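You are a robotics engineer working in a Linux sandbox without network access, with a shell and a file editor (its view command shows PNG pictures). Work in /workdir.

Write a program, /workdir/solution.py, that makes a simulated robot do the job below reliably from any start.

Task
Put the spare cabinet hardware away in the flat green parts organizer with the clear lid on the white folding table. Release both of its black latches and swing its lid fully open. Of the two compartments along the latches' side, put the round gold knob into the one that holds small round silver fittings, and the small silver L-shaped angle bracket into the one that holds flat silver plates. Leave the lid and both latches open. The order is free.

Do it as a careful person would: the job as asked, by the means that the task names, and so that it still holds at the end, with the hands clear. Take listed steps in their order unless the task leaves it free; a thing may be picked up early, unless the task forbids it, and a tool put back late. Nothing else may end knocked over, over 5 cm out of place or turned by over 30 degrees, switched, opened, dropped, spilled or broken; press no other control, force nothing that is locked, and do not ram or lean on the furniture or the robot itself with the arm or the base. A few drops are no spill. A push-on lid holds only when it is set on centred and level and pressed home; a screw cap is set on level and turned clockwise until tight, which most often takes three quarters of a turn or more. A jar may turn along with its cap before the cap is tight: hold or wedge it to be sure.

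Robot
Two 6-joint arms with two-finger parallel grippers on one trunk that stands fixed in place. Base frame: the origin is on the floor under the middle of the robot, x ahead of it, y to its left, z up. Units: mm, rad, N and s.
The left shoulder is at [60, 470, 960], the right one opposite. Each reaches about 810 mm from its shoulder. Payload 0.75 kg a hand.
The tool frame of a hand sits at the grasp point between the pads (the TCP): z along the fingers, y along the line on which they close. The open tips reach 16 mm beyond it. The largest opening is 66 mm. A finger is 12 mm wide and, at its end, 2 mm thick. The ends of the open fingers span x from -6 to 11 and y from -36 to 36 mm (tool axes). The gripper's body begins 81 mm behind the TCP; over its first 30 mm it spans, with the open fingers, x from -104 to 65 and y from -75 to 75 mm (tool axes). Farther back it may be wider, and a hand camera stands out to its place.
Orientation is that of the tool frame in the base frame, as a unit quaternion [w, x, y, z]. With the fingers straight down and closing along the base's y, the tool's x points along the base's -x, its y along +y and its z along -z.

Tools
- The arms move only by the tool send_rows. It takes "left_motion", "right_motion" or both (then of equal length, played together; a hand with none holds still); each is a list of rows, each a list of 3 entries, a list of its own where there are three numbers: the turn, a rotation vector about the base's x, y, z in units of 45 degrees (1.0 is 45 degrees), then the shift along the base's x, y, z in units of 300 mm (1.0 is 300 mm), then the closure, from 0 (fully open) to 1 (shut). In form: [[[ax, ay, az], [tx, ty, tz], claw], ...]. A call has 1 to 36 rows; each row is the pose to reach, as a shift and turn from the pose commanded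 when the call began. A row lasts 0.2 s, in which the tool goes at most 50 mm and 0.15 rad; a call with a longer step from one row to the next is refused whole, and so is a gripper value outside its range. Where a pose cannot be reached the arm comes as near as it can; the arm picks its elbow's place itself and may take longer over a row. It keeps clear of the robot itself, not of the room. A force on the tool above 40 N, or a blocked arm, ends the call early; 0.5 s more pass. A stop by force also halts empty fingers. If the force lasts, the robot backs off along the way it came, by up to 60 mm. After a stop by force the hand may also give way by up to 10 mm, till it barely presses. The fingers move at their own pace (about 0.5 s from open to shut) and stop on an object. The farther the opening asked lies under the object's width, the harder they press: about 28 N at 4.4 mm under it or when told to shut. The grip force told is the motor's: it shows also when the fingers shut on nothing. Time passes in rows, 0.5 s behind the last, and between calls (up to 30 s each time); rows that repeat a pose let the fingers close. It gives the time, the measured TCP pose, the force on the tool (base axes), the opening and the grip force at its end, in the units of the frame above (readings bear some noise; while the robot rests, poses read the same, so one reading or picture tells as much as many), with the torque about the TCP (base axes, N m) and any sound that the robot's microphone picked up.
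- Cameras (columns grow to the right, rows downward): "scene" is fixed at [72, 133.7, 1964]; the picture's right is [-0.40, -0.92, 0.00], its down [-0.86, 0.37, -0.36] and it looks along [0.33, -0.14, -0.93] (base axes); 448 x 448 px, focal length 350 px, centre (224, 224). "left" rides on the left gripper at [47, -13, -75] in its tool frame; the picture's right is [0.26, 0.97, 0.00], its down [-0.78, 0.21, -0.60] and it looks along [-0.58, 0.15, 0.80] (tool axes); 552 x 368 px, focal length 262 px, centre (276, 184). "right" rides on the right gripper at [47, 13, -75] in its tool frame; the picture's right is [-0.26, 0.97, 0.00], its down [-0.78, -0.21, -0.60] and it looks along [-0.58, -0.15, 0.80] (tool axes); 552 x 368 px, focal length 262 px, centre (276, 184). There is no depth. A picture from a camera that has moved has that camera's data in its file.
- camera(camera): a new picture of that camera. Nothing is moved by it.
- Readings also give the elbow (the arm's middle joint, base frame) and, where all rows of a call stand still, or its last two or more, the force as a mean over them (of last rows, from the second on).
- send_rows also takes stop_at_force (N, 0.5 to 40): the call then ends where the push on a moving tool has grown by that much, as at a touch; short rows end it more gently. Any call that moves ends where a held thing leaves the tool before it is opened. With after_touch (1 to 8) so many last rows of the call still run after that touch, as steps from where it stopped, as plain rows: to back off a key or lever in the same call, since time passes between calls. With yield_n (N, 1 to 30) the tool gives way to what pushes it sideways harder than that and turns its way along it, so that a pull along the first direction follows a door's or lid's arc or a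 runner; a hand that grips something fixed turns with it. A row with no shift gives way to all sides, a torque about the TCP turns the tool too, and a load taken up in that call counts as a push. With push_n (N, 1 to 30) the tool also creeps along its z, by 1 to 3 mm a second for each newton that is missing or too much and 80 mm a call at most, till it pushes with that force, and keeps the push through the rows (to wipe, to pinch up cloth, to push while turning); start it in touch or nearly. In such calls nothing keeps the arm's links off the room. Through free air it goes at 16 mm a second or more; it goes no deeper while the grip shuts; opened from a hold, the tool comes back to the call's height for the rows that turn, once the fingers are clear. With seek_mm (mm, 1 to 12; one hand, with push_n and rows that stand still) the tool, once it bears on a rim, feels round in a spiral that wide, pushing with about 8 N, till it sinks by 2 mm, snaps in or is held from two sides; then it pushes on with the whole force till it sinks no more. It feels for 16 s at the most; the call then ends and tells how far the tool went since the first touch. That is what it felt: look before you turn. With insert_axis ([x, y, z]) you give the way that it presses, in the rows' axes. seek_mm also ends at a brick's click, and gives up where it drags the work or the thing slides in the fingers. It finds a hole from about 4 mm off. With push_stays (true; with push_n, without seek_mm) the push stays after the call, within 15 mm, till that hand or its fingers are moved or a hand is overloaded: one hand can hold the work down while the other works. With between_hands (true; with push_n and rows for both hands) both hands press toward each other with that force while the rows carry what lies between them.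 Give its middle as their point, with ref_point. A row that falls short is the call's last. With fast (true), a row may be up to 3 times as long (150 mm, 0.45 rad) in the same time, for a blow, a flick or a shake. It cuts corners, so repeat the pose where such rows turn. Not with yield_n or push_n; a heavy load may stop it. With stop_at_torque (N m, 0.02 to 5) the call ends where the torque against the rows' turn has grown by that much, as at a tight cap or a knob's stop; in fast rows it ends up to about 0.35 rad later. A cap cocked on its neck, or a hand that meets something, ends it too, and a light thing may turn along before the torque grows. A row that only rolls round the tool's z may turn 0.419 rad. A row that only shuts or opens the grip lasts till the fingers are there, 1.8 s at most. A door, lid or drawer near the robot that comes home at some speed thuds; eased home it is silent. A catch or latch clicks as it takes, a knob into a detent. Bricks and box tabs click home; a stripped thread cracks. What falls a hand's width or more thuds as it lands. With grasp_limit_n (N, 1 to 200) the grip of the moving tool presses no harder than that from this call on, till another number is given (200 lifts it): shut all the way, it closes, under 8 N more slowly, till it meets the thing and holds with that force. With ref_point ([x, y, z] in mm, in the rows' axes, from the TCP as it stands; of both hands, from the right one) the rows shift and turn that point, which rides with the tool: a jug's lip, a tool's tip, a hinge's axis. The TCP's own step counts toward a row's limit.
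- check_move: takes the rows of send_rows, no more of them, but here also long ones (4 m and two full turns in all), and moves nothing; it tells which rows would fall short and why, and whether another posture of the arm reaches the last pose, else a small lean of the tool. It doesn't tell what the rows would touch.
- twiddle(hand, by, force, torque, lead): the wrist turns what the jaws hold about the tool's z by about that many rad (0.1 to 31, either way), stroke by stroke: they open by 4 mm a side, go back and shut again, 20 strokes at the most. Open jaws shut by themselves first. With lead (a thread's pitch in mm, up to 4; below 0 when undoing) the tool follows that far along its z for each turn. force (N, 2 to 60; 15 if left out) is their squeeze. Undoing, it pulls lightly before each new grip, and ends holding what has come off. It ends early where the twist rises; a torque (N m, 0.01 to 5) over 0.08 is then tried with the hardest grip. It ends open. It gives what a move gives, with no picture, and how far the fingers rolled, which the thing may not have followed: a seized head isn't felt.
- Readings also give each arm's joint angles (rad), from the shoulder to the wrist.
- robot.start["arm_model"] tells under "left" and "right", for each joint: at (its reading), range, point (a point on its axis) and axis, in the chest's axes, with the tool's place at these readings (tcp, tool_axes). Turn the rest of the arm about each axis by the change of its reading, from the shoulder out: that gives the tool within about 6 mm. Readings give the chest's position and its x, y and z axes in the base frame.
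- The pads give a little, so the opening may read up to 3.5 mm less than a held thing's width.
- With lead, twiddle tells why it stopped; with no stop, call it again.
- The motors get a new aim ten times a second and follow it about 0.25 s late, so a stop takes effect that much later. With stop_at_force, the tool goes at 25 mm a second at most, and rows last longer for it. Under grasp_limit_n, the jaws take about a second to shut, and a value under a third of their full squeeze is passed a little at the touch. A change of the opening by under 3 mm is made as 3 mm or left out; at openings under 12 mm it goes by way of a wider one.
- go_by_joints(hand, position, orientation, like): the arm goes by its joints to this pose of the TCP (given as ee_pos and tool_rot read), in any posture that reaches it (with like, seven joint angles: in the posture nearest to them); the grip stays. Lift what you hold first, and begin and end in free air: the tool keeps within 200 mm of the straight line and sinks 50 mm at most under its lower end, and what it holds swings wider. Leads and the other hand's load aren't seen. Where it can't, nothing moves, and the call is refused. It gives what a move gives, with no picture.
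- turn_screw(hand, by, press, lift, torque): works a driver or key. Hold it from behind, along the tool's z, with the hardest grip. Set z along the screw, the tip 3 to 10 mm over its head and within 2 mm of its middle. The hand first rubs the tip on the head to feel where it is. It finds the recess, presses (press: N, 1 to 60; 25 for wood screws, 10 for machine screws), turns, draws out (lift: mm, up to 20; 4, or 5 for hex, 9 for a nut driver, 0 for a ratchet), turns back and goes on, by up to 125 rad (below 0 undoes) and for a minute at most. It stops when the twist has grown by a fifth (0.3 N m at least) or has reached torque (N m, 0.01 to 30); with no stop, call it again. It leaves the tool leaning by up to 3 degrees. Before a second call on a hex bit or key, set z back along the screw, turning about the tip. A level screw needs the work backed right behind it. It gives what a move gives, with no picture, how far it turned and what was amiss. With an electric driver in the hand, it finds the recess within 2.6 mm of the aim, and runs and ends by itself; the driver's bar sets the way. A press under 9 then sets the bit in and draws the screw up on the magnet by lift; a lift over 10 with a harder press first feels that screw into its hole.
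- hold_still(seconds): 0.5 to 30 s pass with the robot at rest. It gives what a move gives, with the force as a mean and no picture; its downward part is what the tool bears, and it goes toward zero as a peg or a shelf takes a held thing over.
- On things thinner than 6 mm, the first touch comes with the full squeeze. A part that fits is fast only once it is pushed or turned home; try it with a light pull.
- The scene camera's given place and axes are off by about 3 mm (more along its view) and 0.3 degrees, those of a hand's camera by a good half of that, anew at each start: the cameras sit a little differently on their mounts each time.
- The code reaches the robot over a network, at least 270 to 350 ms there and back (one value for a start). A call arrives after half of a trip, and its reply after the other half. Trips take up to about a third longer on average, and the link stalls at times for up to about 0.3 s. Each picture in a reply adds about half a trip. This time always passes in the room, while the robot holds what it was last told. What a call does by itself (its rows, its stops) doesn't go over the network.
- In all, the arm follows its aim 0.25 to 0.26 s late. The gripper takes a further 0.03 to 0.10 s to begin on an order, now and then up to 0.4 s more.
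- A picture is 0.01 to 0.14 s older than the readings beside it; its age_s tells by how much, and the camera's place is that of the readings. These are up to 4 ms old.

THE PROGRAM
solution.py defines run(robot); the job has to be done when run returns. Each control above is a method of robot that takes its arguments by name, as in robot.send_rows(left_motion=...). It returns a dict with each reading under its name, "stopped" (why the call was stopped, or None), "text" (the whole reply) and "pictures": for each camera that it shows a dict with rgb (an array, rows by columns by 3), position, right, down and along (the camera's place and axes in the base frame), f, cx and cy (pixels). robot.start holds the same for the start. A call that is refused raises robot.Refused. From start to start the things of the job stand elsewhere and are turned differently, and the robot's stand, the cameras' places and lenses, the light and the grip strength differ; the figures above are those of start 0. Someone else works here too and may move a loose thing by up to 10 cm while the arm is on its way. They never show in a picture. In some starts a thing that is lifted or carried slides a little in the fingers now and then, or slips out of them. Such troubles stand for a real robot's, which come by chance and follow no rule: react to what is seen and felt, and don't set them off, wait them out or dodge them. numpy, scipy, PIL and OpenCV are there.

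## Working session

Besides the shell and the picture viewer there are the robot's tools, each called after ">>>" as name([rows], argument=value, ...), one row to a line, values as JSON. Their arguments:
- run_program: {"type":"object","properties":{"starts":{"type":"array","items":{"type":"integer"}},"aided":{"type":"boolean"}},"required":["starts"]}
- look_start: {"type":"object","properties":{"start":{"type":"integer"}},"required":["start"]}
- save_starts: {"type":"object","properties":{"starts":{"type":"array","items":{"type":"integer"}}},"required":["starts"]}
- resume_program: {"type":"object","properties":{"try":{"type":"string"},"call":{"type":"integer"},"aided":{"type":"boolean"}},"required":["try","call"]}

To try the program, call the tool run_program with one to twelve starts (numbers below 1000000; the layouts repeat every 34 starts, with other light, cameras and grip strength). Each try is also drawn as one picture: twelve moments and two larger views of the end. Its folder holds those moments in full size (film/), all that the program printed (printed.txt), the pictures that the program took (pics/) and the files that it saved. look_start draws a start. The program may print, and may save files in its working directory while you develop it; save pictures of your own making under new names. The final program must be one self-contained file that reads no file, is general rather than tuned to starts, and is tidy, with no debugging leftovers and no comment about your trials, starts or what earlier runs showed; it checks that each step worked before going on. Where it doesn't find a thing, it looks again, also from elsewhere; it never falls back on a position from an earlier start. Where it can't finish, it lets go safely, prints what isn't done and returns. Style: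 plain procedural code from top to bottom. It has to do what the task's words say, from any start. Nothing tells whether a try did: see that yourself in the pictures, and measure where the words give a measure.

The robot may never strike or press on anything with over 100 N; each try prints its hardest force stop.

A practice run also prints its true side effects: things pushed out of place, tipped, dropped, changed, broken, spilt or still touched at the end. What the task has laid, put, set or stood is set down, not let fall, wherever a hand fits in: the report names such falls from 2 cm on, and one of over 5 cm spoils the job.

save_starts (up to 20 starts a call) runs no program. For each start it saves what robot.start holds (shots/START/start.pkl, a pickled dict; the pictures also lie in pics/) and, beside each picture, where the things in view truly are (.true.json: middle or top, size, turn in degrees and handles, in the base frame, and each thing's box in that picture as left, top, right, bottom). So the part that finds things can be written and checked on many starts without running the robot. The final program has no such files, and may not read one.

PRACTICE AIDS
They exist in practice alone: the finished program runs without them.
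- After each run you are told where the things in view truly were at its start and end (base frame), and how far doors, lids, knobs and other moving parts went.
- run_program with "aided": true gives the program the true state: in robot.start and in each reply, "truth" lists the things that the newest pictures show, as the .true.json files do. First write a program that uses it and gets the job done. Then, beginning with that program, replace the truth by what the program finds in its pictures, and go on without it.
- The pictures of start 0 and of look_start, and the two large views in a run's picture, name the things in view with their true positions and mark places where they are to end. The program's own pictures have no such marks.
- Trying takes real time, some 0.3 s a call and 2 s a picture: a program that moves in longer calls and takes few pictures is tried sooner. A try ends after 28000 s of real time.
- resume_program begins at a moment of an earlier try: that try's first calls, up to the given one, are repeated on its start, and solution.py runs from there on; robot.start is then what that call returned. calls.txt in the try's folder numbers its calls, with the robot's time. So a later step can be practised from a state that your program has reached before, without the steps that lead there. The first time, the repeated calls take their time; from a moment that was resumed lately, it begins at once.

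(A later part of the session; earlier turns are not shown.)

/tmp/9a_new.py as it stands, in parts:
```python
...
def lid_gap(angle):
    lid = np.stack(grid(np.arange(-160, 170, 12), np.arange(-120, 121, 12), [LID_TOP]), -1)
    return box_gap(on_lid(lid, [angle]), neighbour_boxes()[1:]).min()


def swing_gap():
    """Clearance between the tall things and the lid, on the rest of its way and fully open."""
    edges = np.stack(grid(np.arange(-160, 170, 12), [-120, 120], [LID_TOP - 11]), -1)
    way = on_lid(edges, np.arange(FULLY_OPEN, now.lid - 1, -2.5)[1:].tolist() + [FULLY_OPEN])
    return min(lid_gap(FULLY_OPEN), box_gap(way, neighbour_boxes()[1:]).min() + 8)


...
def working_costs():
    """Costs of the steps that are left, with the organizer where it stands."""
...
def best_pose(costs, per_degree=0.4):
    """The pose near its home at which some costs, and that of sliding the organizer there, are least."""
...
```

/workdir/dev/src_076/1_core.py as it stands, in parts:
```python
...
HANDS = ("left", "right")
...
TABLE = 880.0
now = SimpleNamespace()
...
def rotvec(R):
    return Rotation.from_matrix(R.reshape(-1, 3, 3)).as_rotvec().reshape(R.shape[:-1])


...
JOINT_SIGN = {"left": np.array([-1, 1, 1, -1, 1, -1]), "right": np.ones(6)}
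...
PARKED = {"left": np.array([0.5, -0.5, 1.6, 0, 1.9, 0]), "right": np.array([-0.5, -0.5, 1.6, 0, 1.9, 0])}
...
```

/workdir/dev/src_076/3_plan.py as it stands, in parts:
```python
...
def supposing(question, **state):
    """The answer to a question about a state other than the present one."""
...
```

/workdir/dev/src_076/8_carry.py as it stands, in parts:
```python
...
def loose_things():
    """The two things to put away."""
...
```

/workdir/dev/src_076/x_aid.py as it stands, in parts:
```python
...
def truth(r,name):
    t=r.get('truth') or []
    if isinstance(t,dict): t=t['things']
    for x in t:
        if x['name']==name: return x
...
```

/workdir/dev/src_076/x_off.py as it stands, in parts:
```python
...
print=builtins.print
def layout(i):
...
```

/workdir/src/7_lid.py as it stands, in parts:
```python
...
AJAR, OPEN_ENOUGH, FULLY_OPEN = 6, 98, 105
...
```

```bash
cd /workdir; export OMP_NUM_THREADS=1; sed 's/\.min() + 8)/.min() + 4)/' /tmp/9a_new.py > src/9a_room.py; cat > dev/p36.py <<'E'
import sys
exec(open('/workdir/dev/all.py').read())
note=lambda *a:None
new_gap=swing_gap
for i in map(int,sys.argv[1:]):
    r=layout(i); now.things=loose_things(); now.home=now.origin,now.axes; now.firmness=1; now.random=np.random.default_rng(0)
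    now.loaded={h:None for h in HANDS}
    now.reading=dict(now.reading)
    for h in HANDS: now.reading[h+'_joint angles']=np.insert(PARKED[h]*JOINT_SIGN[h],2,0).tolist()
    k,b=now.things
    for t,n in((k,'brass cabinet knob'),(b,'angle bracket')):
        x=truth(r,n); t.spot=np.array((x['centre'][:2] if x else [300,300])+[TABLE,np.radians(x['yaw']) if x else 0])
    k.side,b.side=1,-1
    out=[]
    for swing_gap in (lambda:lid_gap(FULLY_OPEN),new_gap):
        o,A=best_pose(working_costs)
        out.append('%s %4.0f cost %5.1f full %5.1f sweep %5.1f'%(np.round((o-now.home[0])@now.home[1])[:2],np.degrees(rotvec(A@now.home[1].T)[2]),supposing(lambda:sum(working_costs()),origin=o,axes=A),supposing(lambda:lid_gap(105),origin=o,axes=A),supposing(new_gap,origin=o,axes=A)))
        if supposing(new_gap,origin=o,axes=A)>=min(22,supposing(lambda:lid_gap(105),origin=o,axes=A)): break
    print(i,' || '.join(out),flush=True)
E
(timeout 560 python dev/p36.py $(seq 0 2 33) > /tmp/a.txt 2>&1 & timeout 560 python dev/p36.py $(seq 1 2 33) > /tmp/b.txt 2>&1; wait); cat /tmp/a.txt /tmp/b.txt | sort -n
```

```text
0 [36. 27.]    6 cost  59.9 full  43.2 sweep  43.2
1 [47.  0.]    6 cost  36.5 full  22.7 sweep  22.7
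2 [-22. -22.]   42 cost  93.8 full  24.7 sweep   1.3 || [42. 48.]   14 cost 104.9 full  34.1 sweep  34.1
3 [ 4. 32.]   56 cost  79.0 full  25.5 sweep  25.5
4 [-31. -42.]  -14 cost  54.9 full  93.0 sweep  79.6
5 [40. 40.]    0 cost  86.8 full  65.6 sweep  65.6
6 [0. 0.]    0 cost  13.8 full 177.2 sweep 146.2
7 [ -6. -44.]  -14 cost  81.5 full 130.3 sweep  65.2
8 [ -0. -29.]  -34 cost  71.2 full 150.4 sweep  37.1
9 [27. 27.]    0 cost  80.3 full  40.4 sweep  40.4
10 [0. 0.]    0 cost  14.7 full 161.5 sweep  63.1
11 [ -0. -38.]  -22 cost  47.1 full 127.5 sweep  61.1
12 [0. 0.]    0 cost  14.7 full 142.3 sweep  62.2
13 [  2. -59.]  -36 cost  96.5 full 140.0 sweep  38.9
14 [18. 24.]    8 cost  29.8 full  68.4 sweep  68.4
15 [0. 0.]    0 cost  48.4 full  68.0 sweep  60.5
16 [18. 27.]   -6 cost  91.4 full  33.1 sweep  33.1
17 [54.  9.]   -8 cost  73.3 full  44.7 sweep  44.7
18 [0. 0.]    0 cost  16.6 full 201.8 sweep  75.7
19 [25. 16.]    0 cost  24.2 full  32.0 sweep  32.0
20 [0. 0.]    0 cost  40.0 full 168.1 sweep 122.3
21 [18. 24.]    8 cost  75.4 full  30.2 sweep  30.2
22 [-29. -18.]  -20 cost  89.6 full 171.9 sweep  58.2
23 [0. 0.]    0 cost  38.7 full 179.3 sweep 152.2
24 [ -8. -43.]  -22 cost 100.3 full 170.0 sweep  46.2
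25 [0. 0.]    0 cost  14.9 full 181.3 sweep 166.5
26 [-73.   7.]  -56 cost 114.7 full 144.8 sweep  90.7
27 [27. 27.]    6 cost  44.1 full  56.5 sweep  56.5
28 [-30.  -4.]  -28 cost 151.8 full 167.9 sweep  43.9
29 [31. -0.]    6 cost  19.7 full  22.7 sweep  22.7
30 [31. 19.]    0 cost  38.1 full  39.5 sweep  39.5
31 [36. 29.]   14 cost  62.7 full  37.4 sweep  37.4
32 [22. 19.]    0 cost  30.5 full  25.8 sweep  25.8
33 [0. 0.]    0 cost  38.9 full 138.9 sweep 113.1
```

```bash
cd /workdir; ./mk e22; cp -r src dev/src_085
```

```text
(no output)
```

>>> run_program(starts=[4082,4083,4084,4088,4093,4094,4095,4097,4098,4099,4100,4102], aided=true)

```text
start 4082: the program ran to its end; ended at 815 s after 459 calls; force stops 1, the hardest at 40 N; side effects: none; picture: runs/085_start4082/film.png
truly, at the start (base frame, mm): organizer left latch middle [550.0, -3.0, 957.0], turned to 0.0 degrees (shut 0.0, open 60.0); organizer right latch middle [421.0, 12.0, 957.0], turned to 0.0 degrees (shut 0.0, open 60.0); organizer lid middle [467.0, -152.0, 970.0], turned to -0.0 degrees (shut 0.0, open 105.0); brass cabinet knob middle [387.0, 104.0, 893.0], turned -83.0 degrees; organizer's front right compartment top [419.0, -72.0, 884.0], turned 175.0 degrees; angle bracket middle [303.0, 110.0, 900.0], turned 112.0 degrees; impact driver middle [380.0, -400.0, 1018.0], turned 10.0 degrees; impact driver chuck middle [459.0, -386.0, 1071.0], turned to 0.0 degrees (shut 0.0, open 360.0); green parts cup middle [320.0, 360.0, 935.0], turned -90.0 degrees; impact driver battery middle [385.0, -399.0, 908.0], turned 10.0 degrees; lid middle [550.0, -590.0, 1120.0], turned -90.0 degrees; plinth clip pack middle [400.0, 490.0, 896.0], turned 0.0 degrees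; cam fitting middle [305.0, 375.0, 890.0], turned -95.0 degrees; cam fitting middle [335.0, 375.0, 890.0], turned -93.0 degrees; twist drill bit middle [300.0, -570.0, 884.0], turned -90.0 degrees; cam fitting middle [304.0, 346.0, 890.0], turned -88.0 degrees
truly, at the end (base frame, mm): organizer left latch middle [533.0, 63.0, 941.0], turned to 60.0 degrees (shut 0.0, open 60.0); organizer right latch middle [403.0, 61.0, 941.0], turned to 60.0 degrees (shut 0.0, open 60.0); organizer lid middle [475.0, -342.0, 1105.0], turned to 105.0 degrees (shut 0.0, open 105.0); brass cabinet knob middle [415.0, -26.0, 897.0], turned 75.0 degrees; organizer's front right compartment top [413.0, -51.0, 884.0], turned -177.0 degrees; angle bracket middle [525.0, -28.0, 914.0], turned -2.0 degrees; organizer's front left compartment top [527.0, -49.0, 884.0], turned -177.0 degrees; impact driver middle [380.0, -400.0, 1018.0], turned 10.0 degrees; impact driver direction switch middle [391.0, -402.0, 1039.0], slid to 0.0 (shut 0.0, open 7.0); impact driver chuck middle [459.0, -386.0, 1071.0], turned to 0.0 degrees (shut 0.0, open 360.0); twist drill bit middle [300.0, -570.0, 884.0], turned -90.0 degrees; green parts cup middle [320.0, 360.0, 935.0], turned -90.0 degrees; impact driver battery middle [385.0, -399.0, 908.0], turned 10.0 degrees; cam fitting middle [305.0, 375.0, 890.0], turned -95.0 degrees; cam fitting middle [335.0, 375.0, 890.0], turned -93.0 degrees; carpenter pencil middle [318.0, 280.0, 883.0], turned 0.0 degrees
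truly, parts that move: organizer left latch turns from 0 (shut) to 60 (open) degrees: 0 at the start, 0 to 60 on the way, 60 at the end; organizer right latch turns from 0 (shut) to 60 (open) degrees: 0 at the start, 0 to 60 on the way, 60 at the end; organizer lid turns from 0 (shut) to 105 (open) degrees: -0 at the start, -0 to 105 on the way, 105 at the end; impact driver chuck turns from 0 (shut) to 360 (open) degrees: 0 at the start, 0 to 0 on the way, 0 at the end; impact driver battery release catch turns from 0 (shut) to 14 (open) degrees: -0 at the start, -0 to -0 on the way, -0 at the end; open hinge carton front flap turns from 0 (shut) to 120 (open) degrees: 60.8 at the start, 60.3 to 60.8 on the way, 60.3 at the end; open hinge carton right flap turns from 0 (shut) to 120 (open) degrees: 92.1 at the start, 92.1 to 92.1 on the way, 92.1 at the end; impact driver direction switch slides from 0 (shut) to 7 (open) mm: 0 at the start, 0 to 0 on the way, 0 at the end
cpu 152 t 809

start 4083: the program ran to its end; ended at 853 s after 421 calls; force stops 2, the hardest at 40 N; side effects: none; picture: runs/085_start4083/film.png
truly, at the start (base frame, mm): organizer left latch middle [600.0, -196.0, 957.0], turned to 0.0 degrees (shut 0.0, open 60.0); organizer right latch middle [518.0, -96.0, 957.0], turned to 0.0 degrees (shut 0.0, open 60.0); organizer lid middle [437.0, -246.0, 970.0], turned to -0.0 degrees (shut 0.0, open 105.0); brass cabinet knob middle [444.0, 15.0, 893.0], turned -28.0 degrees; organizer's front right compartment top [458.0, -155.0, 884.0], turned 131.0 degrees; angle bracket middle [345.0, 3.0, 900.0], turned -180.0 degrees; impact driver middle [430.0, -500.0, 1018.0], turned 10.0 degrees; impact driver chuck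 middle [509.0, -486.0, 1071.0], turned to 0.0 degrees (shut 0.0, open 360.0); impact driver battery middle [435.0, -499.0, 908.0], turned 10.0 degrees; door damper middle [390.0, -364.0, 891.0], turned 131.0 degrees; plinth clip pack middle [450.0, 390.0, 896.0], turned 0.0 degrees; impact driver battery release catch middle [494.0, -489.0, 908.0], turned to -0.0 degrees (shut 0.0, open 14.0); green parts cup middle [370.0, 260.0, 935.0], turned -90.0 degrees; fluted dowel middle [330.0, -291.0, 889.0], turned 134.0 degrees; door damper middle [439.0, -324.0, 891.0], turned 133.0 degrees; fluted dowel middle [301.0, -254.0, 889.0], turned 127.0 degrees
truly, at the end (base frame, mm): organizer left latch middle [580.0, -80.0, 941.0], turned to 60.0 degrees (shut 0.0, open 60.0); organizer right latch middle [468.0, -13.0, 941.0], turned to 60.0 degrees (shut 0.0, open 60.0); organizer lid middle [320.0, -391.0, 1106.0], turned to 103.7 degrees (shut 0.0, open 105.0); brass cabinet knob middle [415.0, -114.0, 897.0], turned 30.0 degrees; organizer's front right compartment top [418.0, -113.0, 884.0], turned 151.0 degrees; angle bracket middle [517.0, -166.0, 907.0], turned 5.0 degrees; organizer's front left compartment top [516.0, -171.0, 884.0], turned 151.0 degrees; impact driver middle [430.0, -500.0, 1018.0], turned 10.0 degrees; impact driver chuck middle [509.0, -486.0, 1071.0], turned to 0.0 degrees (shut 0.0, open 360.0); twist drill bit middle [350.0, -670.0, 884.0], turned -90.0 degrees; impact driver battery middle [435.0, -499.0, 908.0], turned 10.0 degrees; impact driver battery release catch middle [494.0, -489.0, 908.0], turned to -0.0 degrees (shut 0.0, open 14.0); lid middle [600.0, -690.0, 1120.0], turned -90.0 degrees; plinth clip pack middle [450.0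, 390.0, 896.0], turned 0.0 degrees; door damper middle [431.0, -327.0, 891.0], turned 152.0 degrees; fluted dowel middle [347.0, -277.0, 889.0], turned 153.0 degrees
truly, parts that move: organizer left latch turns from 0 (shut) to 60 (open) degrees: 0 at the start, 0 to 60 on the way, 60 at the end; organizer right latch turns from 0 (shut) to 60 (open) degrees: 0 at the start, 0 to 60 on the way, 60 at the end; organizer lid turns from 0 (shut) to 105 (open) degrees: -0 at the start, -0 to 105 on the way, 103.7 at the end; impact driver chuck turns from 0 (shut) to 360 (open) degrees: 0 at the start, 0 to 0 on the way, 0 at the end; impact driver battery release catch turns from 0 (shut) to 14 (open) degrees: -0 at the start, -0 to -0 on the way, -0 at the end
cpu 163 t 846

start 4084: the program ran to its end; ended at 470 s after 264 calls; force stops 0; side effects: none; picture: runs/085_start4084/film.png
truly, at the start (base frame, mm): organizer left latch middle [362.0, -49.0, 957.0], turned to 0.0 degrees (shut 0.0, open 60.0); organizer right latch middle [484.0, -93.0, 957.0], turned to 0.0 degrees (shut 0.0, open 60.0); organizer lid middle [476.0, 77.0, 970.0], turned to -0.0 degrees (shut 0.0, open 105.0); brass cabinet knob middle [393.0, 317.0, 893.0], turned 60.0 degrees; organizer's front right compartment top [505.0, -12.0, 884.0], turned -18.0 degrees; angle bracket middle [340.0, 320.0, 900.0], turned -90.0 degrees; green parts cup middle [370.0, 560.0, 935.0], turned -90.0 degrees; carpenter pencil middle [367.0, 480.0, 883.0], turned 0.0 degrees; cam fitting middle [354.0, 546.0, 890.0], turned -88.0 degrees; cam fitting middle [386.0, 544.0, 890.0], turned -93.0 degrees; cam fitting middle [355.0, 575.0, 890.0], turned -95.0 degrees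; twist drill bit middle [350.0, -370.0, 884.0], turned -90.0 degrees; cup hinge middle [400.0, 400.0, 888.0], turned -30.0 degrees; cam fitting middle [385.0, 575.0, 890.0], turned -93.0 degrees; lid middle [600.0, -390.0, 1120.0], turned -90.0 degrees; impact driver middle [430.0, -200.0, 1018.0], turned 10.0 degrees
truly, at the end (base frame, mm): organizer left latch middle [324.0, -20.0, 941.0], turned to 60.0 degrees (shut 0.0, open 60.0); organizer right latch middle [437.0, -84.0, 941.0], turned to 60.0 degrees (shut 0.0, open 60.0); organizer lid middle [576.0, 292.0, 1108.0], turned to 102.2 degrees (shut 0.0, open 105.0); brass cabinet knob middle [481.0, 16.0, 897.0], turned 45.0 degrees; organizer's front right compartment top [485.0, 16.0, 884.0], turned -28.0 degrees; angle bracket middle [383.0, 75.0, 907.0], turned -133.0 degrees; organizer's front left compartment top [386.0, 73.0, 884.0], turned -28.0 degrees; green parts cup middle [370.0, 560.0, 935.0], turned -90.0 degrees; cam fitting middle [355.0, 575.0, 890.0], turned -95.0 degrees; cam fitting middle [354.0, 546.0, 890.0], turned -88.0 degrees; cam fitting middle [385.0, 575.0, 890.0], turned -93.0 degrees; cam fitting middle [386.0, 544.0, 890.0], turned -93.0 degrees; carpenter pencil middle [368.0, 480.0, 883.0], turned 0.0 degrees; cup hinge middle [400.0, 400.0, 888.0], turned -30.0 degrees; twist drill bit middle [350.0, -370.0, 884.0], turned -90.0 degrees; hinge pack middle [560.0, 475.0, 919.0], turned 9.0 degrees
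truly, parts that move: organizer left latch turns from 0 (shut) to 60 (open) degrees: 0 at the start, 0 to 60 on the way, 60 at the end; organizer right latch turns from 0 (shut) to 60 (open) degrees: 0 at the start, 0 to 60 on the way, 60 at the end; organizer lid turns from 0 (shut) to 105 (open) degrees: -0 at the start, -0 to 103 on the way, 102.2 at the end; impact driver chuck turns from 0 (shut) to 360 (open) degrees: 0 at the start, 0 to 0 on the way, 0 at the end; impact driver trigger slides from 0 (shut) to 8 (open) mm: -0 at the start, -0 to -0 on the way, -0 at the end; impact driver direction switch slides from 0 (shut) to 7 (open) mm: 0 at the start, 0 to 0 on the way, 0 at the end; impact driver battery release catch turns from 0 (shut) to 14 (open) degrees: -0 at the start, -0 to -0 on the way, -0 at the end
cpu 111 t 468

start 4088: the program ran to its end; ended at 606 s after 320 calls; force stops 4, the hardest at 40 N; side effects: none; picture: runs/085_start4088/film.png
truly, at the start (base frame, mm): organizer left latch middle [402.0, -182.0, 957.0], turned to 0.0 degrees (shut 0.0, open 60.0); organizer right latch middle [529.0, -206.0, 957.0], turned to 0.0 degrees (shut 0.0, open 60.0); organizer lid middle [494.0, -39.0, 970.0], turned to -0.0 degrees (shut 0.0, open 105.0); brass cabinet knob middle [385.0, 214.0, 893.0], turned -7.0 degrees; organizer's front right compartment top [537.0, -122.0, 884.0], turned -9.0 degrees; angle bracket middle [331.0, 214.0, 900.0], turned -58.0 degrees; organizer's front left compartment top [425.0, -101.0, 884.0], turned -9.0 degrees; green parts cup middle [370.0, 460.0, 935.0], turned -90.0 degrees; impact driver middle [430.0, -300.0, 1018.0], turned 10.0 degrees; cam fitting middle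 [355.0, 475.0, 890.0], turned -95.0 degrees; cam fitting middle [354.0, 446.0, 890.0], turned -88.0 degrees; twist drill bit middle [350.0, -470.0, 884.0], turned -90.0 degrees; cam fitting middle [385.0, 475.0, 890.0], turned -93.0 degrees; cam fitting middle [386.0, 444.0, 890.0], turned -93.0 degrees; impact driver chuck middle [509.0, -286.0, 1071.0], turned to 0.0 degrees (shut 0.0, open 360.0); carpenter pencil middle [367.0, 380.0, 883.0], turned 0.0 degrees
truly, at the end (base frame, mm): organizer left latch middle [323.0, -146.0, 941.0], turned to 60.0 degrees (shut 0.0, open 60.0); organizer right latch middle [433.0, -216.0, 941.0], turned to 60.0 degrees (shut 0.0, open 60.0); organizer lid middle [593.0, 160.0, 1105.0], turned to 105.0 degrees (shut 0.0, open 105.0); brass cabinet knob middle [493.0, -124.0, 897.0], turned -50.0 degrees; organizer's front right compartment top [485.0, -117.0, 884.0], turned -30.0 degrees; angle bracket middle [394.0, -63.0, 909.0], turned -129.0 degrees; organizer's front left compartment top [389.0, -56.0, 884.0], turned -30.0 degrees; green parts cup middle [370.0, 460.0, 935.0], turned -90.0 degrees; twist drill bit middle [350.0, -470.0, 884.0], turned -90.0 degrees; impact driver middle [430.0, -300.0, 1018.0], turned 10.0 degrees; plinth clip pack middle [450.0, 590.0, 896.0], turned 0.0 degrees; carpenter pencil middle [367.0, 380.0, 883.0], turned 0.0 degrees; impact driver chuck middle [509.0, -286.0, 1071.0], turned to 0.0 degrees (shut 0.0, open 360.0); water bottle middle [600.0, -490.0, 1001.0], turned -90.0 degrees; cup hinge middle [400.0, 300.0, 888.0], turned -30.0 degrees; impact driver battery middle [435.0, -299.0, 908.0], turned 10.0 degrees
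truly, parts that move: organizer left latch turns from 0 (shut) to 60 (open) degrees: 0 at the start, 0 to 60 on the way, 60 at the end; organizer right latch turns from 0 (shut) to 60 (open) degrees: 0 at the start, 0 to 60 on the way, 60 at the end; organizer lid turns from 0 (shut) to 105 (open) degrees: -0 at the start, -0 to 105 on the way, 105 at the end; impact driver chuck turns from 0 (shut) to 360 (open) degrees: 0 at the start, 0 to 0 on the way, 0 at the end; impact driver battery release catch turns from 0 (shut) to 14 (open) degrees: -0 at the start, -0 to -0 on the way, -0 at the end; impact driver direction switch slides from 0 (shut) to 7 (open) mm: 0 at the start, 0 to 0 on the way, 0 at the end; impact driver trigger slides from 0 (shut) to 8 (open) mm: -0 at the start, -0 to -0 on the way, -0 at the end
Setback: the right arm is stopped on its way.
cpu 137 t 600

start 4093: the program ran to its end; ended at 599 s after 312 calls; force stops 0; side effects: none; picture: runs/085_start4093/film.png
truly, at the start (base frame, mm): organizer left latch middle [454.0, -182.0, 957.0], turned to 0.0 degrees (shut 0.0, open 60.0); organizer right latch middle [584.0, -189.0, 957.0], turned to 0.0 degrees (shut 0.0, open 60.0); organizer lid middle [528.0, -28.0, 970.0], turned to -0.0 degrees (shut 0.0, open 105.0); brass cabinet knob middle [443.0, 190.0, 893.0], turned 149.0 degrees; organizer's front right compartment top [581.0, -105.0, 884.0], turned -1.0 degrees; angle bracket middle [376.0, 189.0, 900.0], turned -51.0 degrees; organizer's front left compartment top [467.0, -99.0, 884.0], turned -1.0 degrees; green parts cup middle [370.0, 460.0, 935.0], turned -90.0 degrees; impact driver middle [430.0, -300.0, 1018.0], turned 10.0 degrees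; cam fitting middle [355.0, 475.0, 890.0], turned -95.0 degrees; cam fitting middle [354.0, 446.0, 890.0], turned -88.0 degrees; twist drill bit middle [350.0, -470.0, 884.0], turned -90.0 degrees; cam fitting middle [385.0, 475.0, 890.0], turned -93.0 degrees; cam fitting middle [386.0, 444.0, 890.0], turned -93.0 degrees; impact driver chuck middle [509.0, -286.0, 1071.0], turned to 0.0 degrees (shut 0.0, open 360.0); carpenter pencil middle [367.0, 380.0, 883.0], turned 0.0 degrees
truly, at the end (base frame, mm): organizer left latch middle [376.0, -151.0, 941.0], turned to 60.0 degrees (shut 0.0, open 60.0); organizer right latch middle [495.0, -204.0, 941.0], turned to 60.0 degrees (shut 0.0, open 60.0); organizer lid middle [599.0, 191.0, 1105.0], turned to 104.8 degrees (shut 0.0, open 105.0); brass cabinet knob middle [544.0, -102.0, 897.0], turned -169.0 degrees; organizer's front right compartment top [533.0, -98.0, 884.0], turned -22.0 degrees; angle bracket middle [428.0, -55.0, 909.0], turned 47.0 degrees; organizer's front left compartment top [429.0, -52.0, 884.0], turned -22.0 degrees; green parts cup middle [370.0, 460.0, 935.0], turned -90.0 degrees; twist drill bit middle [350.0, -470.0, 884.0], turned -90.0 degrees; plinth clip pack middle [450.0, 590.0, 896.0], turned 0.0 degrees; impact driver middle [430.0, -300.0, 1018.0], turned 10.0 degrees; lid middle [600.0, -490.0, 1120.0], turned -90.0 degrees; carpenter pencil middle [367.0, 380.0, 883.0], turned 0.0 degrees; impact driver chuck middle [509.0, -286.0, 1071.0], turned to 0.0 degrees (shut 0.0, open 360.0); water bottle middle [600.0, -490.0, 1001.0], turned -90.0 degrees; cup hinge middle [400.0, 300.0, 888.0], turned -30.0 degrees
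truly, parts that move: organizer left latch turns from 0 (shut) to 60 (open) degrees: 0 at the start, 0 to 60 on the way, 60 at the end; organizer right latch turns from 0 (shut) to 60 (open) degrees: 0 at the start, 0 to 60 on the way, 60 at the end; organizer lid turns from 0 (shut) to 105 (open) degrees: -0 at the start, -0 to 105 on the way, 104.8 at the end; impact driver chuck turns from 0 (shut) to 360 (open) degrees: 0 at the start, 0 to 0 on the way, 0 at the end; impact driver battery release catch turns from 0 (shut) to 14 (open) degrees: -0 at the start, -0 to -0 on the way, -0 at the end; impact driver direction switch slides from 0 (shut) to 7 (open) mm: 0 at the start, 0 to 0 on the way, 0 at the end; impact driver trigger slides from 0 (shut) to 8 (open) mm: -0 at the start, -0 to -0 on the way, -0 at the end
cpu 145 t 593

start 4094: the program ran to its end; ended at 494 s after 292 calls; force stops 0; side effects: none; picture: runs/085_start4094/film.png
truly, at the start (base frame, mm): organizer left latch middle [508.0, 108.0, 957.0], turned to 0.0 degrees (shut 0.0, open 60.0); organizer right latch middle [379.0, 120.0, 957.0], turned to 0.0 degrees (shut 0.0, open 60.0); organizer lid middle [429.0, -43.0, 970.0], turned to -0.0 degrees (shut 0.0, open 105.0); brass cabinet knob middle [394.0, 161.0, 893.0], turned -164.0 degrees; organizer's front right compartment top [379.0, 36.0, 884.0], turned 177.0 degrees; angle bracket middle [321.0, 160.0, 900.0], turned 175.0 degrees; organizer's front left compartment top [493.0, 26.0, 884.0], turned 177.0 degrees; impact driver middle [430.0, -350.0, 1018.0], turned 10.0 degrees; impact driver direction switch middle [441.0, -352.0, 1039.0], slid to 0.0 (shut 0.0, open 7.0); green parts cup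 middle [370.0, 410.0, 935.0], turned -90.0 degrees; impact driver chuck middle [509.0, -336.0, 1071.0], turned to 0.0 degrees (shut 0.0, open 360.0); cam fitting middle [355.0, 425.0, 890.0], turned -95.0 degrees; twist drill bit middle [350.0, -520.0, 884.0], turned -90.0 degrees; cam fitting middle [354.0, 396.0, 890.0], turned -88.0 degrees; cam fitting middle [385.0, 425.0, 890.0], turned -93.0 degrees; cam fitting middle [386.0, 394.0, 890.0], turned -93.0 degrees
truly, at the end (base frame, mm): organizer left latch middle [438.0, 168.0, 941.0], turned to 60.0 degrees (shut 0.0, open 60.0); organizer right latch middle [310.0, 144.0, 941.0], turned to 60.0 degrees (shut 0.0, open 60.0); organizer lid middle [449.0, -241.0, 1105.0], turned to 105.0 degrees (shut 0.0, open 105.0); brass cabinet knob middle [340.0, 37.0, 897.0], turned -58.0 degrees; organizer's front right compartment top [338.0, 36.0, 884.0], turned -167.0 degrees; angle bracket middle [441.0, 58.0, 906.0], turned -123.0 degrees; organizer's front left compartment top [450.0, 57.0, 884.0], turned -167.0 degrees; impact driver middle [430.0, -350.0, 1018.0], turned 10.0 degrees; twist drill bit middle [350.0, -520.0, 884.0], turned -90.0 degrees; green parts cup middle [370.0, 410.0, 935.0], turned -90.0 degrees; plinth clip pack middle [450.0, 540.0, 896.0], turned 0.0 degrees; lid middle [600.0, -540.0, 1120.0], turned -90.0 degrees; impact driver chuck middle [509.0, -336.0, 1071.0], turned to 0.0 degrees (shut 0.0, open 360.0); impact driver battery middle [435.0, -349.0, 908.0], turned 10.0 degrees; carpenter pencil middle [367.0, 330.0, 883.0], turned 0.0 degrees; water bottle middle [600.0, -540.0, 1001.0], turned -90.0 degrees
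truly, parts that move: organizer left latch turns from 0 (shut) to 60 (open) degrees: 0 at the start, 0 to 60 on the way, 60 at the end; organizer right latch turns from 0 (shut) to 60 (open) degrees: 0 at the start, 0 to 60 on the way, 60 at the end; organizer lid turns from 0 (shut) to 105 (open) degrees: -0 at the start, -0 to 105 on the way, 105 at the end; impact driver direction switch slides from 0 (shut) to 7 (open) mm: 0 at the start, 0 to 0 on the way, 0 at the end; impact driver chuck turns from 0 (shut) to 360 (open) degrees: 0 at the start, 0 to 0 on the way, 0 at the end; open hinge carton front flap turns from 0 (shut) to 120 (open) degrees: 62 at the start, 61.2 to 62 on the way, 61.2 at the end; open hinge carton right flap turns from 0 (shut) to 120 (open) degrees: 92 at the start, 92 to 92.1 on the way, 92.1 at the end; impact driver trigger slides from 0 (shut) to 8 (open) mm: -0 at the start, -0 to -0 on the way, -0 at the end
cpu 89 t 489

start 4095: the program ran to its end; ended at 417 s after 223 calls; force stops 0; side effects: none; picture: runs/085_start4095/film.png
truly, at the start (base frame, mm): organizer left latch middle [268.0, 3.0, 957.0], turned to 0.0 degrees (shut 0.0, open 60.0); organizer right latch middle [233.0, -122.0, 957.0], turned to 0.0 degrees (shut 0.0, open 60.0); organizer lid middle [402.0, -102.0, 970.0], turned to -0.0 degrees (shut 0.0, open 105.0); brass cabinet knob middle [291.0, 154.0, 893.0], turned -67.0 degrees; organizer's front right compartment top [315.0, -137.0, 884.0], turned -104.0 degrees; angle bracket middle [264.0, 217.0, 900.0], turned 174.0 degrees; impact driver middle [380.0, -350.0, 1018.0], turned 10.0 degrees; impact driver chuck middle [459.0, -336.0, 1071.0], turned to 0.0 degrees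 (shut 0.0, open 360.0); green parts cup middle [320.0, 410.0, 935.0], turned -90.0 degrees; lid middle [550.0, -540.0, 1120.0], turned -90.0 degrees; cam fitting middle [305.0, 425.0, 890.0], turned -95.0 degrees; cam fitting middle [335.0, 425.0, 890.0], turned -93.0 degrees; cam fitting middle [304.0, 396.0, 890.0], turned -88.0 degrees; twist drill bit middle [300.0, -520.0, 884.0], turned -90.0 degrees; cam fitting middle [336.0, 394.0, 890.0], turned -93.0 degrees; plinth clip pack middle [400.0, 540.0, 896.0], turned 0.0 degrees
truly, at the end (base frame, mm): organizer left latch middle [262.0, 8.0, 941.0], turned to 60.0 degrees (shut 0.0, open 60.0); organizer right latch middle [226.0, -117.0, 941.0], turned to 60.0 degrees (shut 0.0, open 60.0); organizer lid middle [632.0, -166.0, 1105.0], turned to 105.0 degrees (shut 0.0, open 105.0); brass cabinet knob middle [337.0, -125.0, 897.0], turned -45.0 degrees; organizer's front right compartment top [335.0, -140.0, 884.0], turned -104.0 degrees; angle bracket middle [366.0, -23.0, 907.0], turned 2.0 degrees; organizer's front left compartment top [367.0, -30.0, 884.0], turned -104.0 degrees; impact driver middle [380.0, -350.0, 1018.0], turned 10.0 degrees; twist drill bit middle [300.0, -520.0, 884.0], turned -90.0 degrees; green parts cup middle [320.0, 410.0, 935.0], turned -90.0 degrees; cam fitting middle [305.0, 425.0, 890.0], turned -95.0 degrees; plinth clip pack middle [400.0, 540.0, 896.0], turned 0.0 degrees; impact driver chuck middle [459.0, -336.0, 1071.0], turned to 0.0 degrees (shut 0.0, open 360.0); cam fitting middle [335.0, 425.0, 890.0], turned -93.0 degrees; impact driver battery middle [385.0, -349.0, 908.0], turned 10.0 degrees; carpenter pencil middle [318.0, 330.0, 883.0], turned 0.0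 degrees
truly, parts that move: organizer left latch turns from 0 (shut) to 60 (open) degrees: 0 at the start, 0 to 60 on the way, 60 at the end; organizer right latch turns from 0 (shut) to 60 (open) degrees: 0 at the start, 0 to 60 on the way, 60 at the end; organizer lid turns from 0 (shut) to 105 (open) degrees: -0 at the start, -0 to 105 on the way, 105 at the end; impact driver chuck turns from 0 (shut) to 360 (open) degrees: 0 at the start, 0 to 0 on the way, 0 at the end; impact driver battery release catch turns from 0 (shut) to 14 (open) degrees: -0 at the start, -0 to -0 on the way, -0 at the end; impact driver trigger slides from 0 (shut) to 8 (open) mm: -0 at the start, -0 to -0 on the way, -0 at the end
cpu 119 t 412

start 4097: the program ran to its end; ended at 616 s after 333 calls; force stops 0; side effects: none; picture: runs/085_start4097/film.png
truly, at the start (base frame, mm): organizer left latch middle [482.0, 93.0, 957.0], turned to 0.0 degrees (shut 0.0, open 60.0); organizer right latch middle [368.0, 31.0, 957.0], turned to 0.0 degrees (shut 0.0, open 60.0); organizer lid middle [501.0, -77.0, 970.0], turned to -0.0 degrees (shut 0.0, open 105.0); brass cabinet knob middle [498.0, 171.0, 893.0], turned -72.0 degrees; organizer's front right compartment top [415.0, -39.0, 884.0], turned -149.0 degrees; angle bracket middle [392.0, 160.0, 900.0], turned 31.0 degrees; organizer's front left compartment top [515.0, 16.0, 884.0], turned -149.0 degrees; impact driver middle [480.0, -350.0, 1018.0], turned 10.0 degrees; impact driver direction switch middle [491.0, -352.0, 1039.0], slid to 0.0 (shut 0.0, open 7.0); green parts cup middle [420.0, 410.0, 935.0], turned -90.0 degrees; twist drill bit middle [400.0, -520.0, 884.0], turned -90.0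 degrees; impact driver chuck middle [559.0, -336.0, 1071.0], turned to 0.0 degrees (shut 0.0, open 360.0); cam fitting middle [435.0, 425.0, 890.0], turned -93.0 degrees; carpenter pencil middle [417.0, 330.0, 883.0], turned 0.0 degrees; impact driver battery middle [485.0, -349.0, 908.0], turned 10.0 degrees; plinth clip pack middle [500.0, 540.0, 896.0], turned 0.0 degrees
truly, at the end (base frame, mm): organizer left latch middle [484.0, 138.0, 941.0], turned to 60.0 degrees (shut 0.0, open 60.0); organizer right latch middle [359.0, 103.0, 941.0], turned to 60.0 degrees (shut 0.0, open 60.0); organizer lid middle [531.0, -265.0, 1106.0], turned to 104.0 degrees (shut 0.0, open 105.0); brass cabinet knob middle [401.0, -7.0, 897.0], turned -104.0 degrees; organizer's front right compartment top [397.0, -2.0, 884.0], turned -162.0 degrees; angle bracket middle [513.0, 35.0, 907.0], turned 30.0 degrees; organizer's front left compartment top [507.0, 29.0, 884.0], turned -162.0 degrees; twist drill bit middle [400.0, -520.0, 884.0], turned -90.0 degrees; green parts cup middle [420.0, 410.0, 935.0], turned -90.0 degrees; impact driver middle [480.0, -350.0, 1018.0], turned 10.0 degrees; plinth clip pack middle [500.0, 540.0, 896.0], turned 0.0 degrees; impact driver chuck middle [559.0, -336.0, 1071.0], turned to 0.0 degrees (shut 0.0, open 360.0); lid middle [650.0, -540.0, 1120.0], turned -90.0 degrees; carpenter pencil middle [418.0, 330.0, 883.0], turned 0.0 degrees; impact driver battery middle [485.0, -349.0, 908.0], turned 10.0 degrees
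truly, parts that move: organizer left latch turns from 0 (shut) to 60 (open) degrees: 0 at the start, 0 to 60 on the way, 60 at the end; organizer right latch turns from 0 (shut) to 60 (open) degrees: 0 at the start, 0 to 60 on the way, 60 at the end; organizer lid turns from 0 (shut) to 105 (open) degrees: -0 at the start, -0 to 104 on the way, 104 at the end; impact driver direction switch slides from 0 (shut) to 7 (open) mm: 0 at the start, 0 to 0 on the way, 0 at the end; impact driver chuck turns from 0 (shut) to 360 (open) degrees: 0 at the start, 0 to 0 on the way, 0 at the end; open hinge carton front flap turns from 0 (shut) to 120 (open) degrees: 62 at the start, 61 to 62 on the way, 61 at the end; open hinge carton right flap turns from 0 (shut) to 120 (open) degrees: 92 at the start, 92 to 92.1 on the way, 92.1 at the end; impact driver trigger slides from 0 (shut) to 8 (open) mm: -0 at the start, -0 to -0 on the way, -0 at the end
cpu 156 t 611

start 4098: the program ran to its end; ended at 366 s after 250 calls; force stops 0; side effects: none; picture: runs/085_start4098/film.png
truly, at the start (base frame, mm): organizer left latch middle [261.0, 158.0, 957.0], turned to 0.0 degrees (shut 0.0, open 60.0); organizer right latch middle [305.0, 36.0, 957.0], turned to 0.0 degrees (shut 0.0, open 60.0); organizer lid middle [431.0, 151.0, 970.0], turned to -0.0 degrees (shut 0.0, open 105.0); brass cabinet knob middle [459.0, 429.0, 893.0], turned 104.0 degrees; organizer's front right compartment top [381.0, 72.0, 884.0], turned -68.0 degrees; angle bracket middle [381.0, 369.0, 900.0], turned -116.0 degrees; cup hinge middle [400.0, 500.0, 888.0], turned -30.0 degrees; carpenter pencil middle [367.0, 580.0, 883.0], turned 0.0 degrees; green parts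 cup middle [370.0, 660.0, 935.0], turned -90.0 degrees; cam fitting middle [355.0, 675.0, 890.0], turned -95.0 degrees; twist drill bit middle [350.0, -270.0, 884.0], turned -90.0 degrees; cam fitting middle [385.0, 675.0, 890.0], turned -93.0 degrees; lid middle [600.0, -290.0, 1120.0], turned -90.0 degrees; hinge pack middle [540.0, 552.0, 893.0], turned 1.0 degrees; hinge pack middle [560.0, 575.0, 919.0], turned 9.0 degrees; hinge mounting plate middle [363.0, 213.0, 889.0], turned -65.0 degrees
truly, at the end (base frame, mm): organizer left latch middle [244.0, 147.0, 941.0], turned to 60.0 degrees (shut 0.0, open 60.0); organizer right latch middle [294.0, 27.0, 941.0], turned to 60.0 degrees (shut 0.0, open 60.0); organizer lid middle [637.0, 242.0, 1107.0], turned to 103.2 degrees (shut 0.0, open 105.0); brass cabinet knob middle [389.0, 80.0, 897.0], turned 67.0 degrees; organizer's front right compartment top [394.0, 78.0, 884.0], turned -65.0 degrees; angle bracket middle [349.0, 184.0, 909.0], turned -131.0 degrees; organizer's front left compartment top [350.0, 183.0, 884.0], turned -65.0 degrees; green parts cup middle [370.0, 660.0, 935.0], turned -90.0 degrees; carpenter pencil middle [367.0, 580.0, 883.0], turned 0.0 degrees; cup hinge middle [400.0, 500.0, 888.0], turned -30.0 degrees; plinth clip pack middle [450.0, 790.0, 896.0], turned 0.0 degrees; hinge pack middle [560.0, 575.0, 919.0], turned 9.0 degrees; hinge pack middle [540.0, 552.0, 893.0], turned 1.0 degrees; twist drill bit middle [350.0, -270.0, 884.0], turned -90.0 degrees
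truly, parts that move: organizer left latch turns from 0 (shut) to 60 (open) degrees: 0 at the start, 0 to 60 on the way, 60 at the end; organizer right latch turns from 0 (shut) to 60 (open) degrees: 0 at the start, 0 to 60 on the way, 60 at the end; organizer lid turns from 0 (shut) to 105 (open) degrees: -0 at the start, -0 to 103.2 on the way, 103.2 at the end; impact driver chuck turns from 0 (shut) to 360 (open) degrees: 0 at the start, 0 to 0 on the way, 0 at the end; impact driver direction switch slides from 0 (shut) to 7 (open) mm: 0 at the start, 0 to 0 on the way, 0 at the end; impact driver trigger slides from 0 (shut) to 8 (open) mm: -0 at the start, -0 to -0 on the way, -0 at the end
cpu 37 t 361

start 4099: the program ran to its end; ended at 468 s after 253 calls; force stops 1, the hardest at 44 N; side effects: none; picture: runs/085_start4099/film.png
truly, at the start (base frame, mm): organizer left latch middle [465.0, 127.0, 957.0], turned to 0.0 degrees (shut 0.0, open 60.0); organizer right latch middle [335.0, 127.0, 957.0], turned to 0.0 degrees (shut 0.0, open 60.0); organizer lid middle [400.0, -31.0, 970.0], turned to -0.0 degrees (shut 0.0, open 105.0); brass cabinet knob middle [408.0, 229.0, 893.0], turned -102.0 degrees; organizer's front right compartment top [343.0, 43.0, 884.0], turned -178.0 degrees; angle bracket middle [326.0, 179.0, 900.0], turned 173.0 degrees; organizer's front left compartment top [457.0, 43.0, 884.0], turned -178.0 degrees; green parts cup middle [370.0, 460.0, 935.0], turned -90.0 degrees; impact driver middle [430.0, -300.0, 1018.0], turned 10.0 degrees; cam fitting middle [355.0, 475.0, 890.0], turned -95.0 degrees; cam fitting middle [354.0, 446.0, 890.0], turned -88.0 degrees; twist drill bit middle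 [350.0, -470.0, 884.0], turned -90.0 degrees; cam fitting middle [385.0, 475.0, 890.0], turned -93.0 degrees; cam fitting middle [386.0, 444.0, 890.0], turned -93.0 degrees; impact driver chuck middle [509.0, -286.0, 1071.0], turned to 0.0 degrees (shut 0.0, open 360.0); carpenter pencil middle [367.0, 380.0, 883.0], turned 0.0 degrees
truly, at the end (base frame, mm): organizer left latch middle [445.0, 150.0, 941.0], turned to 60.0 degrees (shut 0.0, open 60.0); organizer right latch middle [315.0, 154.0, 941.0], turned to 60.0 degrees (shut 0.0, open 60.0); organizer lid middle [369.0, -251.0, 1105.0], turned to 105.0 degrees (shut 0.0, open 105.0); brass cabinet knob middle [319.0, 42.0, 897.0], turned -117.0 degrees; organizer's front right compartment top [320.0, 43.0, 884.0], turned -180.0 degrees; angle bracket middle [435.0, 38.0, 907.0], turned -137.0 degrees; organizer's front left compartment top [434.0, 39.0, 884.0], turned -180.0 degrees; green parts cup middle [370.0, 460.0, 935.0], turned -90.0 degrees; twist drill bit middle [350.0, -470.0, 884.0], turned -90.0 degrees; plinth clip pack middle [450.0, 590.0, 896.0], turned 0.0 degrees; impact driver middle [430.0, -300.0, 1018.0], turned 10.0 degrees; carpenter pencil middle [367.0, 380.0, 883.0], turned 0.0 degrees; lid middle [600.0, -490.0, 1120.0], turned -90.0 degrees; impact driver chuck middle [509.0, -286.0, 1071.0], turned to 0.0 degrees (shut 0.0, open 360.0); cup hinge middle [400.0, 300.0, 888.0], turned -30.0 degrees; water bottle middle [600.0, -490.0, 1001.0], turned -90.0 degrees
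truly, parts that move: organizer left latch turns from 0 (shut) to 60 (open) degrees: 0 at the start, 0 to 60 on the way, 60 at the end; organizer right latch turns from 0 (shut) to 60 (open) degrees: 0 at the start, 0 to 60 on the way, 60 at the end; organizer lid turns from 0 (shut) to 105 (open) degrees: -0 at the start, -0 to 105 on the way, 105 at the end; impact driver chuck turns from 0 (shut) to 360 (open) degrees: 0 at the start, 0 to 0 on the way, 0 at the end; open hinge carton front flap turns from 0 (shut) to 120 (open) degrees: 62 at the start, 61.3 to 62 on the way, 61.3 at the end; open hinge carton right flap turns from 0 (shut) to 120 (open) degrees: 92 at the start, 92 to 92.1 on the way, 92.1 at the end
cpu 106 t 463

start 4100: the program ran to its end; ended at 392 s after 224 calls; force stops 1, the hardest at 42 N; side effects: none; picture: runs/085_start4100/film.png
truly, at the start (base frame, mm): organizer left latch middle [245.0, -102.0, 957.0], turned to 0.0 degrees (shut 0.0, open 60.0); organizer right latch middle [248.0, -232.0, 957.0], turned to 0.0 degrees (shut 0.0, open 60.0); organizer lid middle [404.0, -164.0, 970.0], turned to -0.0 degrees (shut 0.0, open 105.0); brass cabinet knob middle [401.0, 67.0, 893.0], turned 91.0 degrees; organizer's front right compartment top [331.0, -222.0, 884.0], turned -87.0 degrees; angle bracket middle [307.0, 60.0, 900.0], turned 80.0 degrees; organizer's front left compartment top [329.0, -108.0, 884.0], turned -87.0 degrees; impact driver middle [380.0, -450.0, 1018.0], turned 10.0 degrees; impact driver chuck middle [459.0, -436.0, 1071.0], turned to 0.0 degrees (shut 0.0, open 360.0); impact driver battery middle [385.0, -449.0, 908.0], turned 10.0 degrees; plinth clip pack middle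 [400.0, 440.0, 896.0], turned 0.0 degrees; green parts cup middle [320.0, 310.0, 935.0], turned -90.0 degrees; lid middle [550.0, -640.0, 1120.0], turned -90.0 degrees; cam fitting middle [305.0, 325.0, 890.0], turned -95.0 degrees; cam fitting middle [335.0, 325.0, 890.0], turned -93.0 degrees; twist drill bit middle [300.0, -620.0, 884.0], turned -90.0 degrees
truly, at the end (base frame, mm): organizer left latch middle [243.0, -95.0, 941.0], turned to 60.0 degrees (shut 0.0, open 60.0); organizer right latch middle [246.0, -225.0, 941.0], turned to 60.0 degrees (shut 0.0, open 60.0); organizer lid middle [648.0, -153.0, 1105.0], turned to 105.0 degrees (shut 0.0, open 105.0); brass cabinet knob middle [360.0, -211.0, 897.0], turned -46.0 degrees; organizer's front right compartment top [357.0, -215.0, 884.0], turned -87.0 degrees; angle bracket middle [354.0, -101.0, 906.0], turned 172.0 degrees; organizer's front left compartment top [355.0, -101.0, 884.0], turned -87.0 degrees; impact driver middle [380.0, -450.0, 1018.0], turned 10.0 degrees; impact driver chuck middle [459.0, -436.0, 1071.0], turned to 0.0 degrees (shut 0.0, open 360.0); twist drill bit middle [300.0, -620.0, 884.0], turned -90.0 degrees; lid middle [550.0, -640.0, 1120.0], turned -90.0 degrees; impact driver battery middle [385.0, -449.0, 908.0], turned 10.0 degrees; plinth clip pack middle [400.0, 440.0, 896.0], turned 0.0 degrees; green parts cup middle [320.0, 310.0, 935.0], turned -90.0 degrees; water bottle middle [550.0, -640.0, 1001.0], turned -90.0 degrees; cam fitting middle [305.0, 325.0, 890.0], turned -95.0 degrees
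truly, parts that move: organizer left latch turns from 0 (shut) to 60 (open) degrees: 0 at the start, 0 to 60 on the way, 60 at the end; organizer right latch turns from 0 (shut) to 60 (open) degrees: 0 at the start, 0 to 60 on the way, 60 at the end; organizer lid turns from 0 (shut) to 105 (open) degrees: -0 at the start, -0 to 105 on the way, 105 at the end; impact driver chuck turns from 0 (shut) to 360 (open) degrees: 0 at the start, 0 to 0 on the way, 0 at the end; impact driver direction switch slides from 0 (shut) to 7 (open) mm: 0 at the start, 0 to 0 on the way, 0 at the end; impact driver trigger slides from 0 (shut) to 8 (open) mm: -0 at the start, -0 to -0 on the way, -0 at the end; impact driver battery release catch turns from 0 (shut) to 14 (open) degrees: -0 at the start, -0 to -0 on the way, -0 at the end
cpu 91 t 386

start 4102: the program ran to its end; ended at 650 s after 363 calls; force stops 0; side effects: none; picture: runs/085_start4102/film.png
truly, at the start (base frame, mm): organizer left latch middle [459.0, -210.0, 957.0], turned to 0.0 degrees (shut 0.0, open 60.0); organizer right latch middle [588.0, -192.0, 957.0], turned to 0.0 degrees (shut 0.0, open 60.0); organizer lid middle [501.0, -45.0, 970.0], turned to -0.0 degrees (shut 0.0, open 105.0); brass cabinet knob middle [544.0, 229.0, 893.0], turned -97.0 degrees; angle bracket middle [431.0, 207.0, 900.0], turned -24.0 degrees; organizer's front left compartment top [455.0, -126.0, 884.0], turned 10.0 degrees; green parts cup middle [470.0, 460.0, 935.0], turned -90.0 degrees; impact driver middle [530.0, -300.0, 1018.0], turned 10.0 degrees; twist drill bit middle [450.0, -470.0, 884.0], turned -90.0 degrees; carpenter pencil middle [467.0, 380.0, 883.0], turned 0.0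 degrees; impact driver chuck middle [609.0, -286.0, 1071.0], turned to 0.0 degrees (shut 0.0, open 360.0); cup hinge middle [500.0, 300.0, 888.0], turned -30.0 degrees; impact driver battery middle [535.0, -299.0, 908.0], turned 10.0 degrees; plinth clip pack middle [550.0, 590.0, 896.0], turned 0.0 degrees; hinge mounting plate middle [435.0, -161.0, 889.0], turned 8.0 degrees; water bottle middle [700.0, -490.0, 1001.0], turned -90.0 degrees
truly, at the end (base frame, mm): organizer left latch middle [389.0, -188.0, 941.0], turned to 60.0 degrees (shut 0.0, open 60.0); organizer right latch middle [517.0, -215.0, 941.0], turned to 60.0 degrees (shut 0.0, open 60.0); organizer lid middle [536.0, 194.0, 1105.0], turned to 105.0 degrees (shut 0.0, open 105.0); brass cabinet knob middle [528.0, -110.0, 897.0], turned 94.0 degrees; organizer's front right compartment top [532.0, -104.0, 884.0], turned -10.0 degrees; angle bracket middle [418.0, -82.0, 906.0], turned -101.0 degrees; organizer's front left compartment top [420.0, -81.0, 884.0], turned -10.0 degrees; green parts cup middle [470.0, 460.0, 935.0], turned -90.0 degrees; twist drill bit middle [450.0, -470.0, 884.0], turned -90.0 degrees; impact driver middle [530.0, -300.0, 1018.0], turned 10.0 degrees; carpenter pencil middle [467.0, 380.0, 883.0], turned 0.0 degrees; plinth clip pack middle [550.0, 590.0, 896.0], turned 0.0 degrees
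truly, parts that move: organizer left latch turns from 0 (shut) to 60 (open) degrees: 0 at the start, 0 to 60 on the way, 60 at the end; organizer right latch turns from 0 (shut) to 60 (open) degrees: 0 at the start, 0 to 60 on the way, 60 at the end; organizer lid turns from 0 (shut) to 105 (open) degrees: -0 at the start, -0 to 105 on the way, 105 at the end; impact driver chuck turns from 0 (shut) to 360 (open) degrees: 0 at the start, 0 to 0 on the way, 0 at the end; impact driver battery release catch turns from 0 (shut) to 14 (open) degrees: -0 at the start, -0 to -0 on the way, -0 at the end; impact driver direction switch slides from 0 (shut) to 7 (open) mm: 0 at the start, 0 to 0 on the way, 0 at the end; impact driver trigger slides from 0 (shut) to 8 (open) mm: -0 at the start, -0 to -0 on the way, -0 at the end
cpu 119 t 644
```

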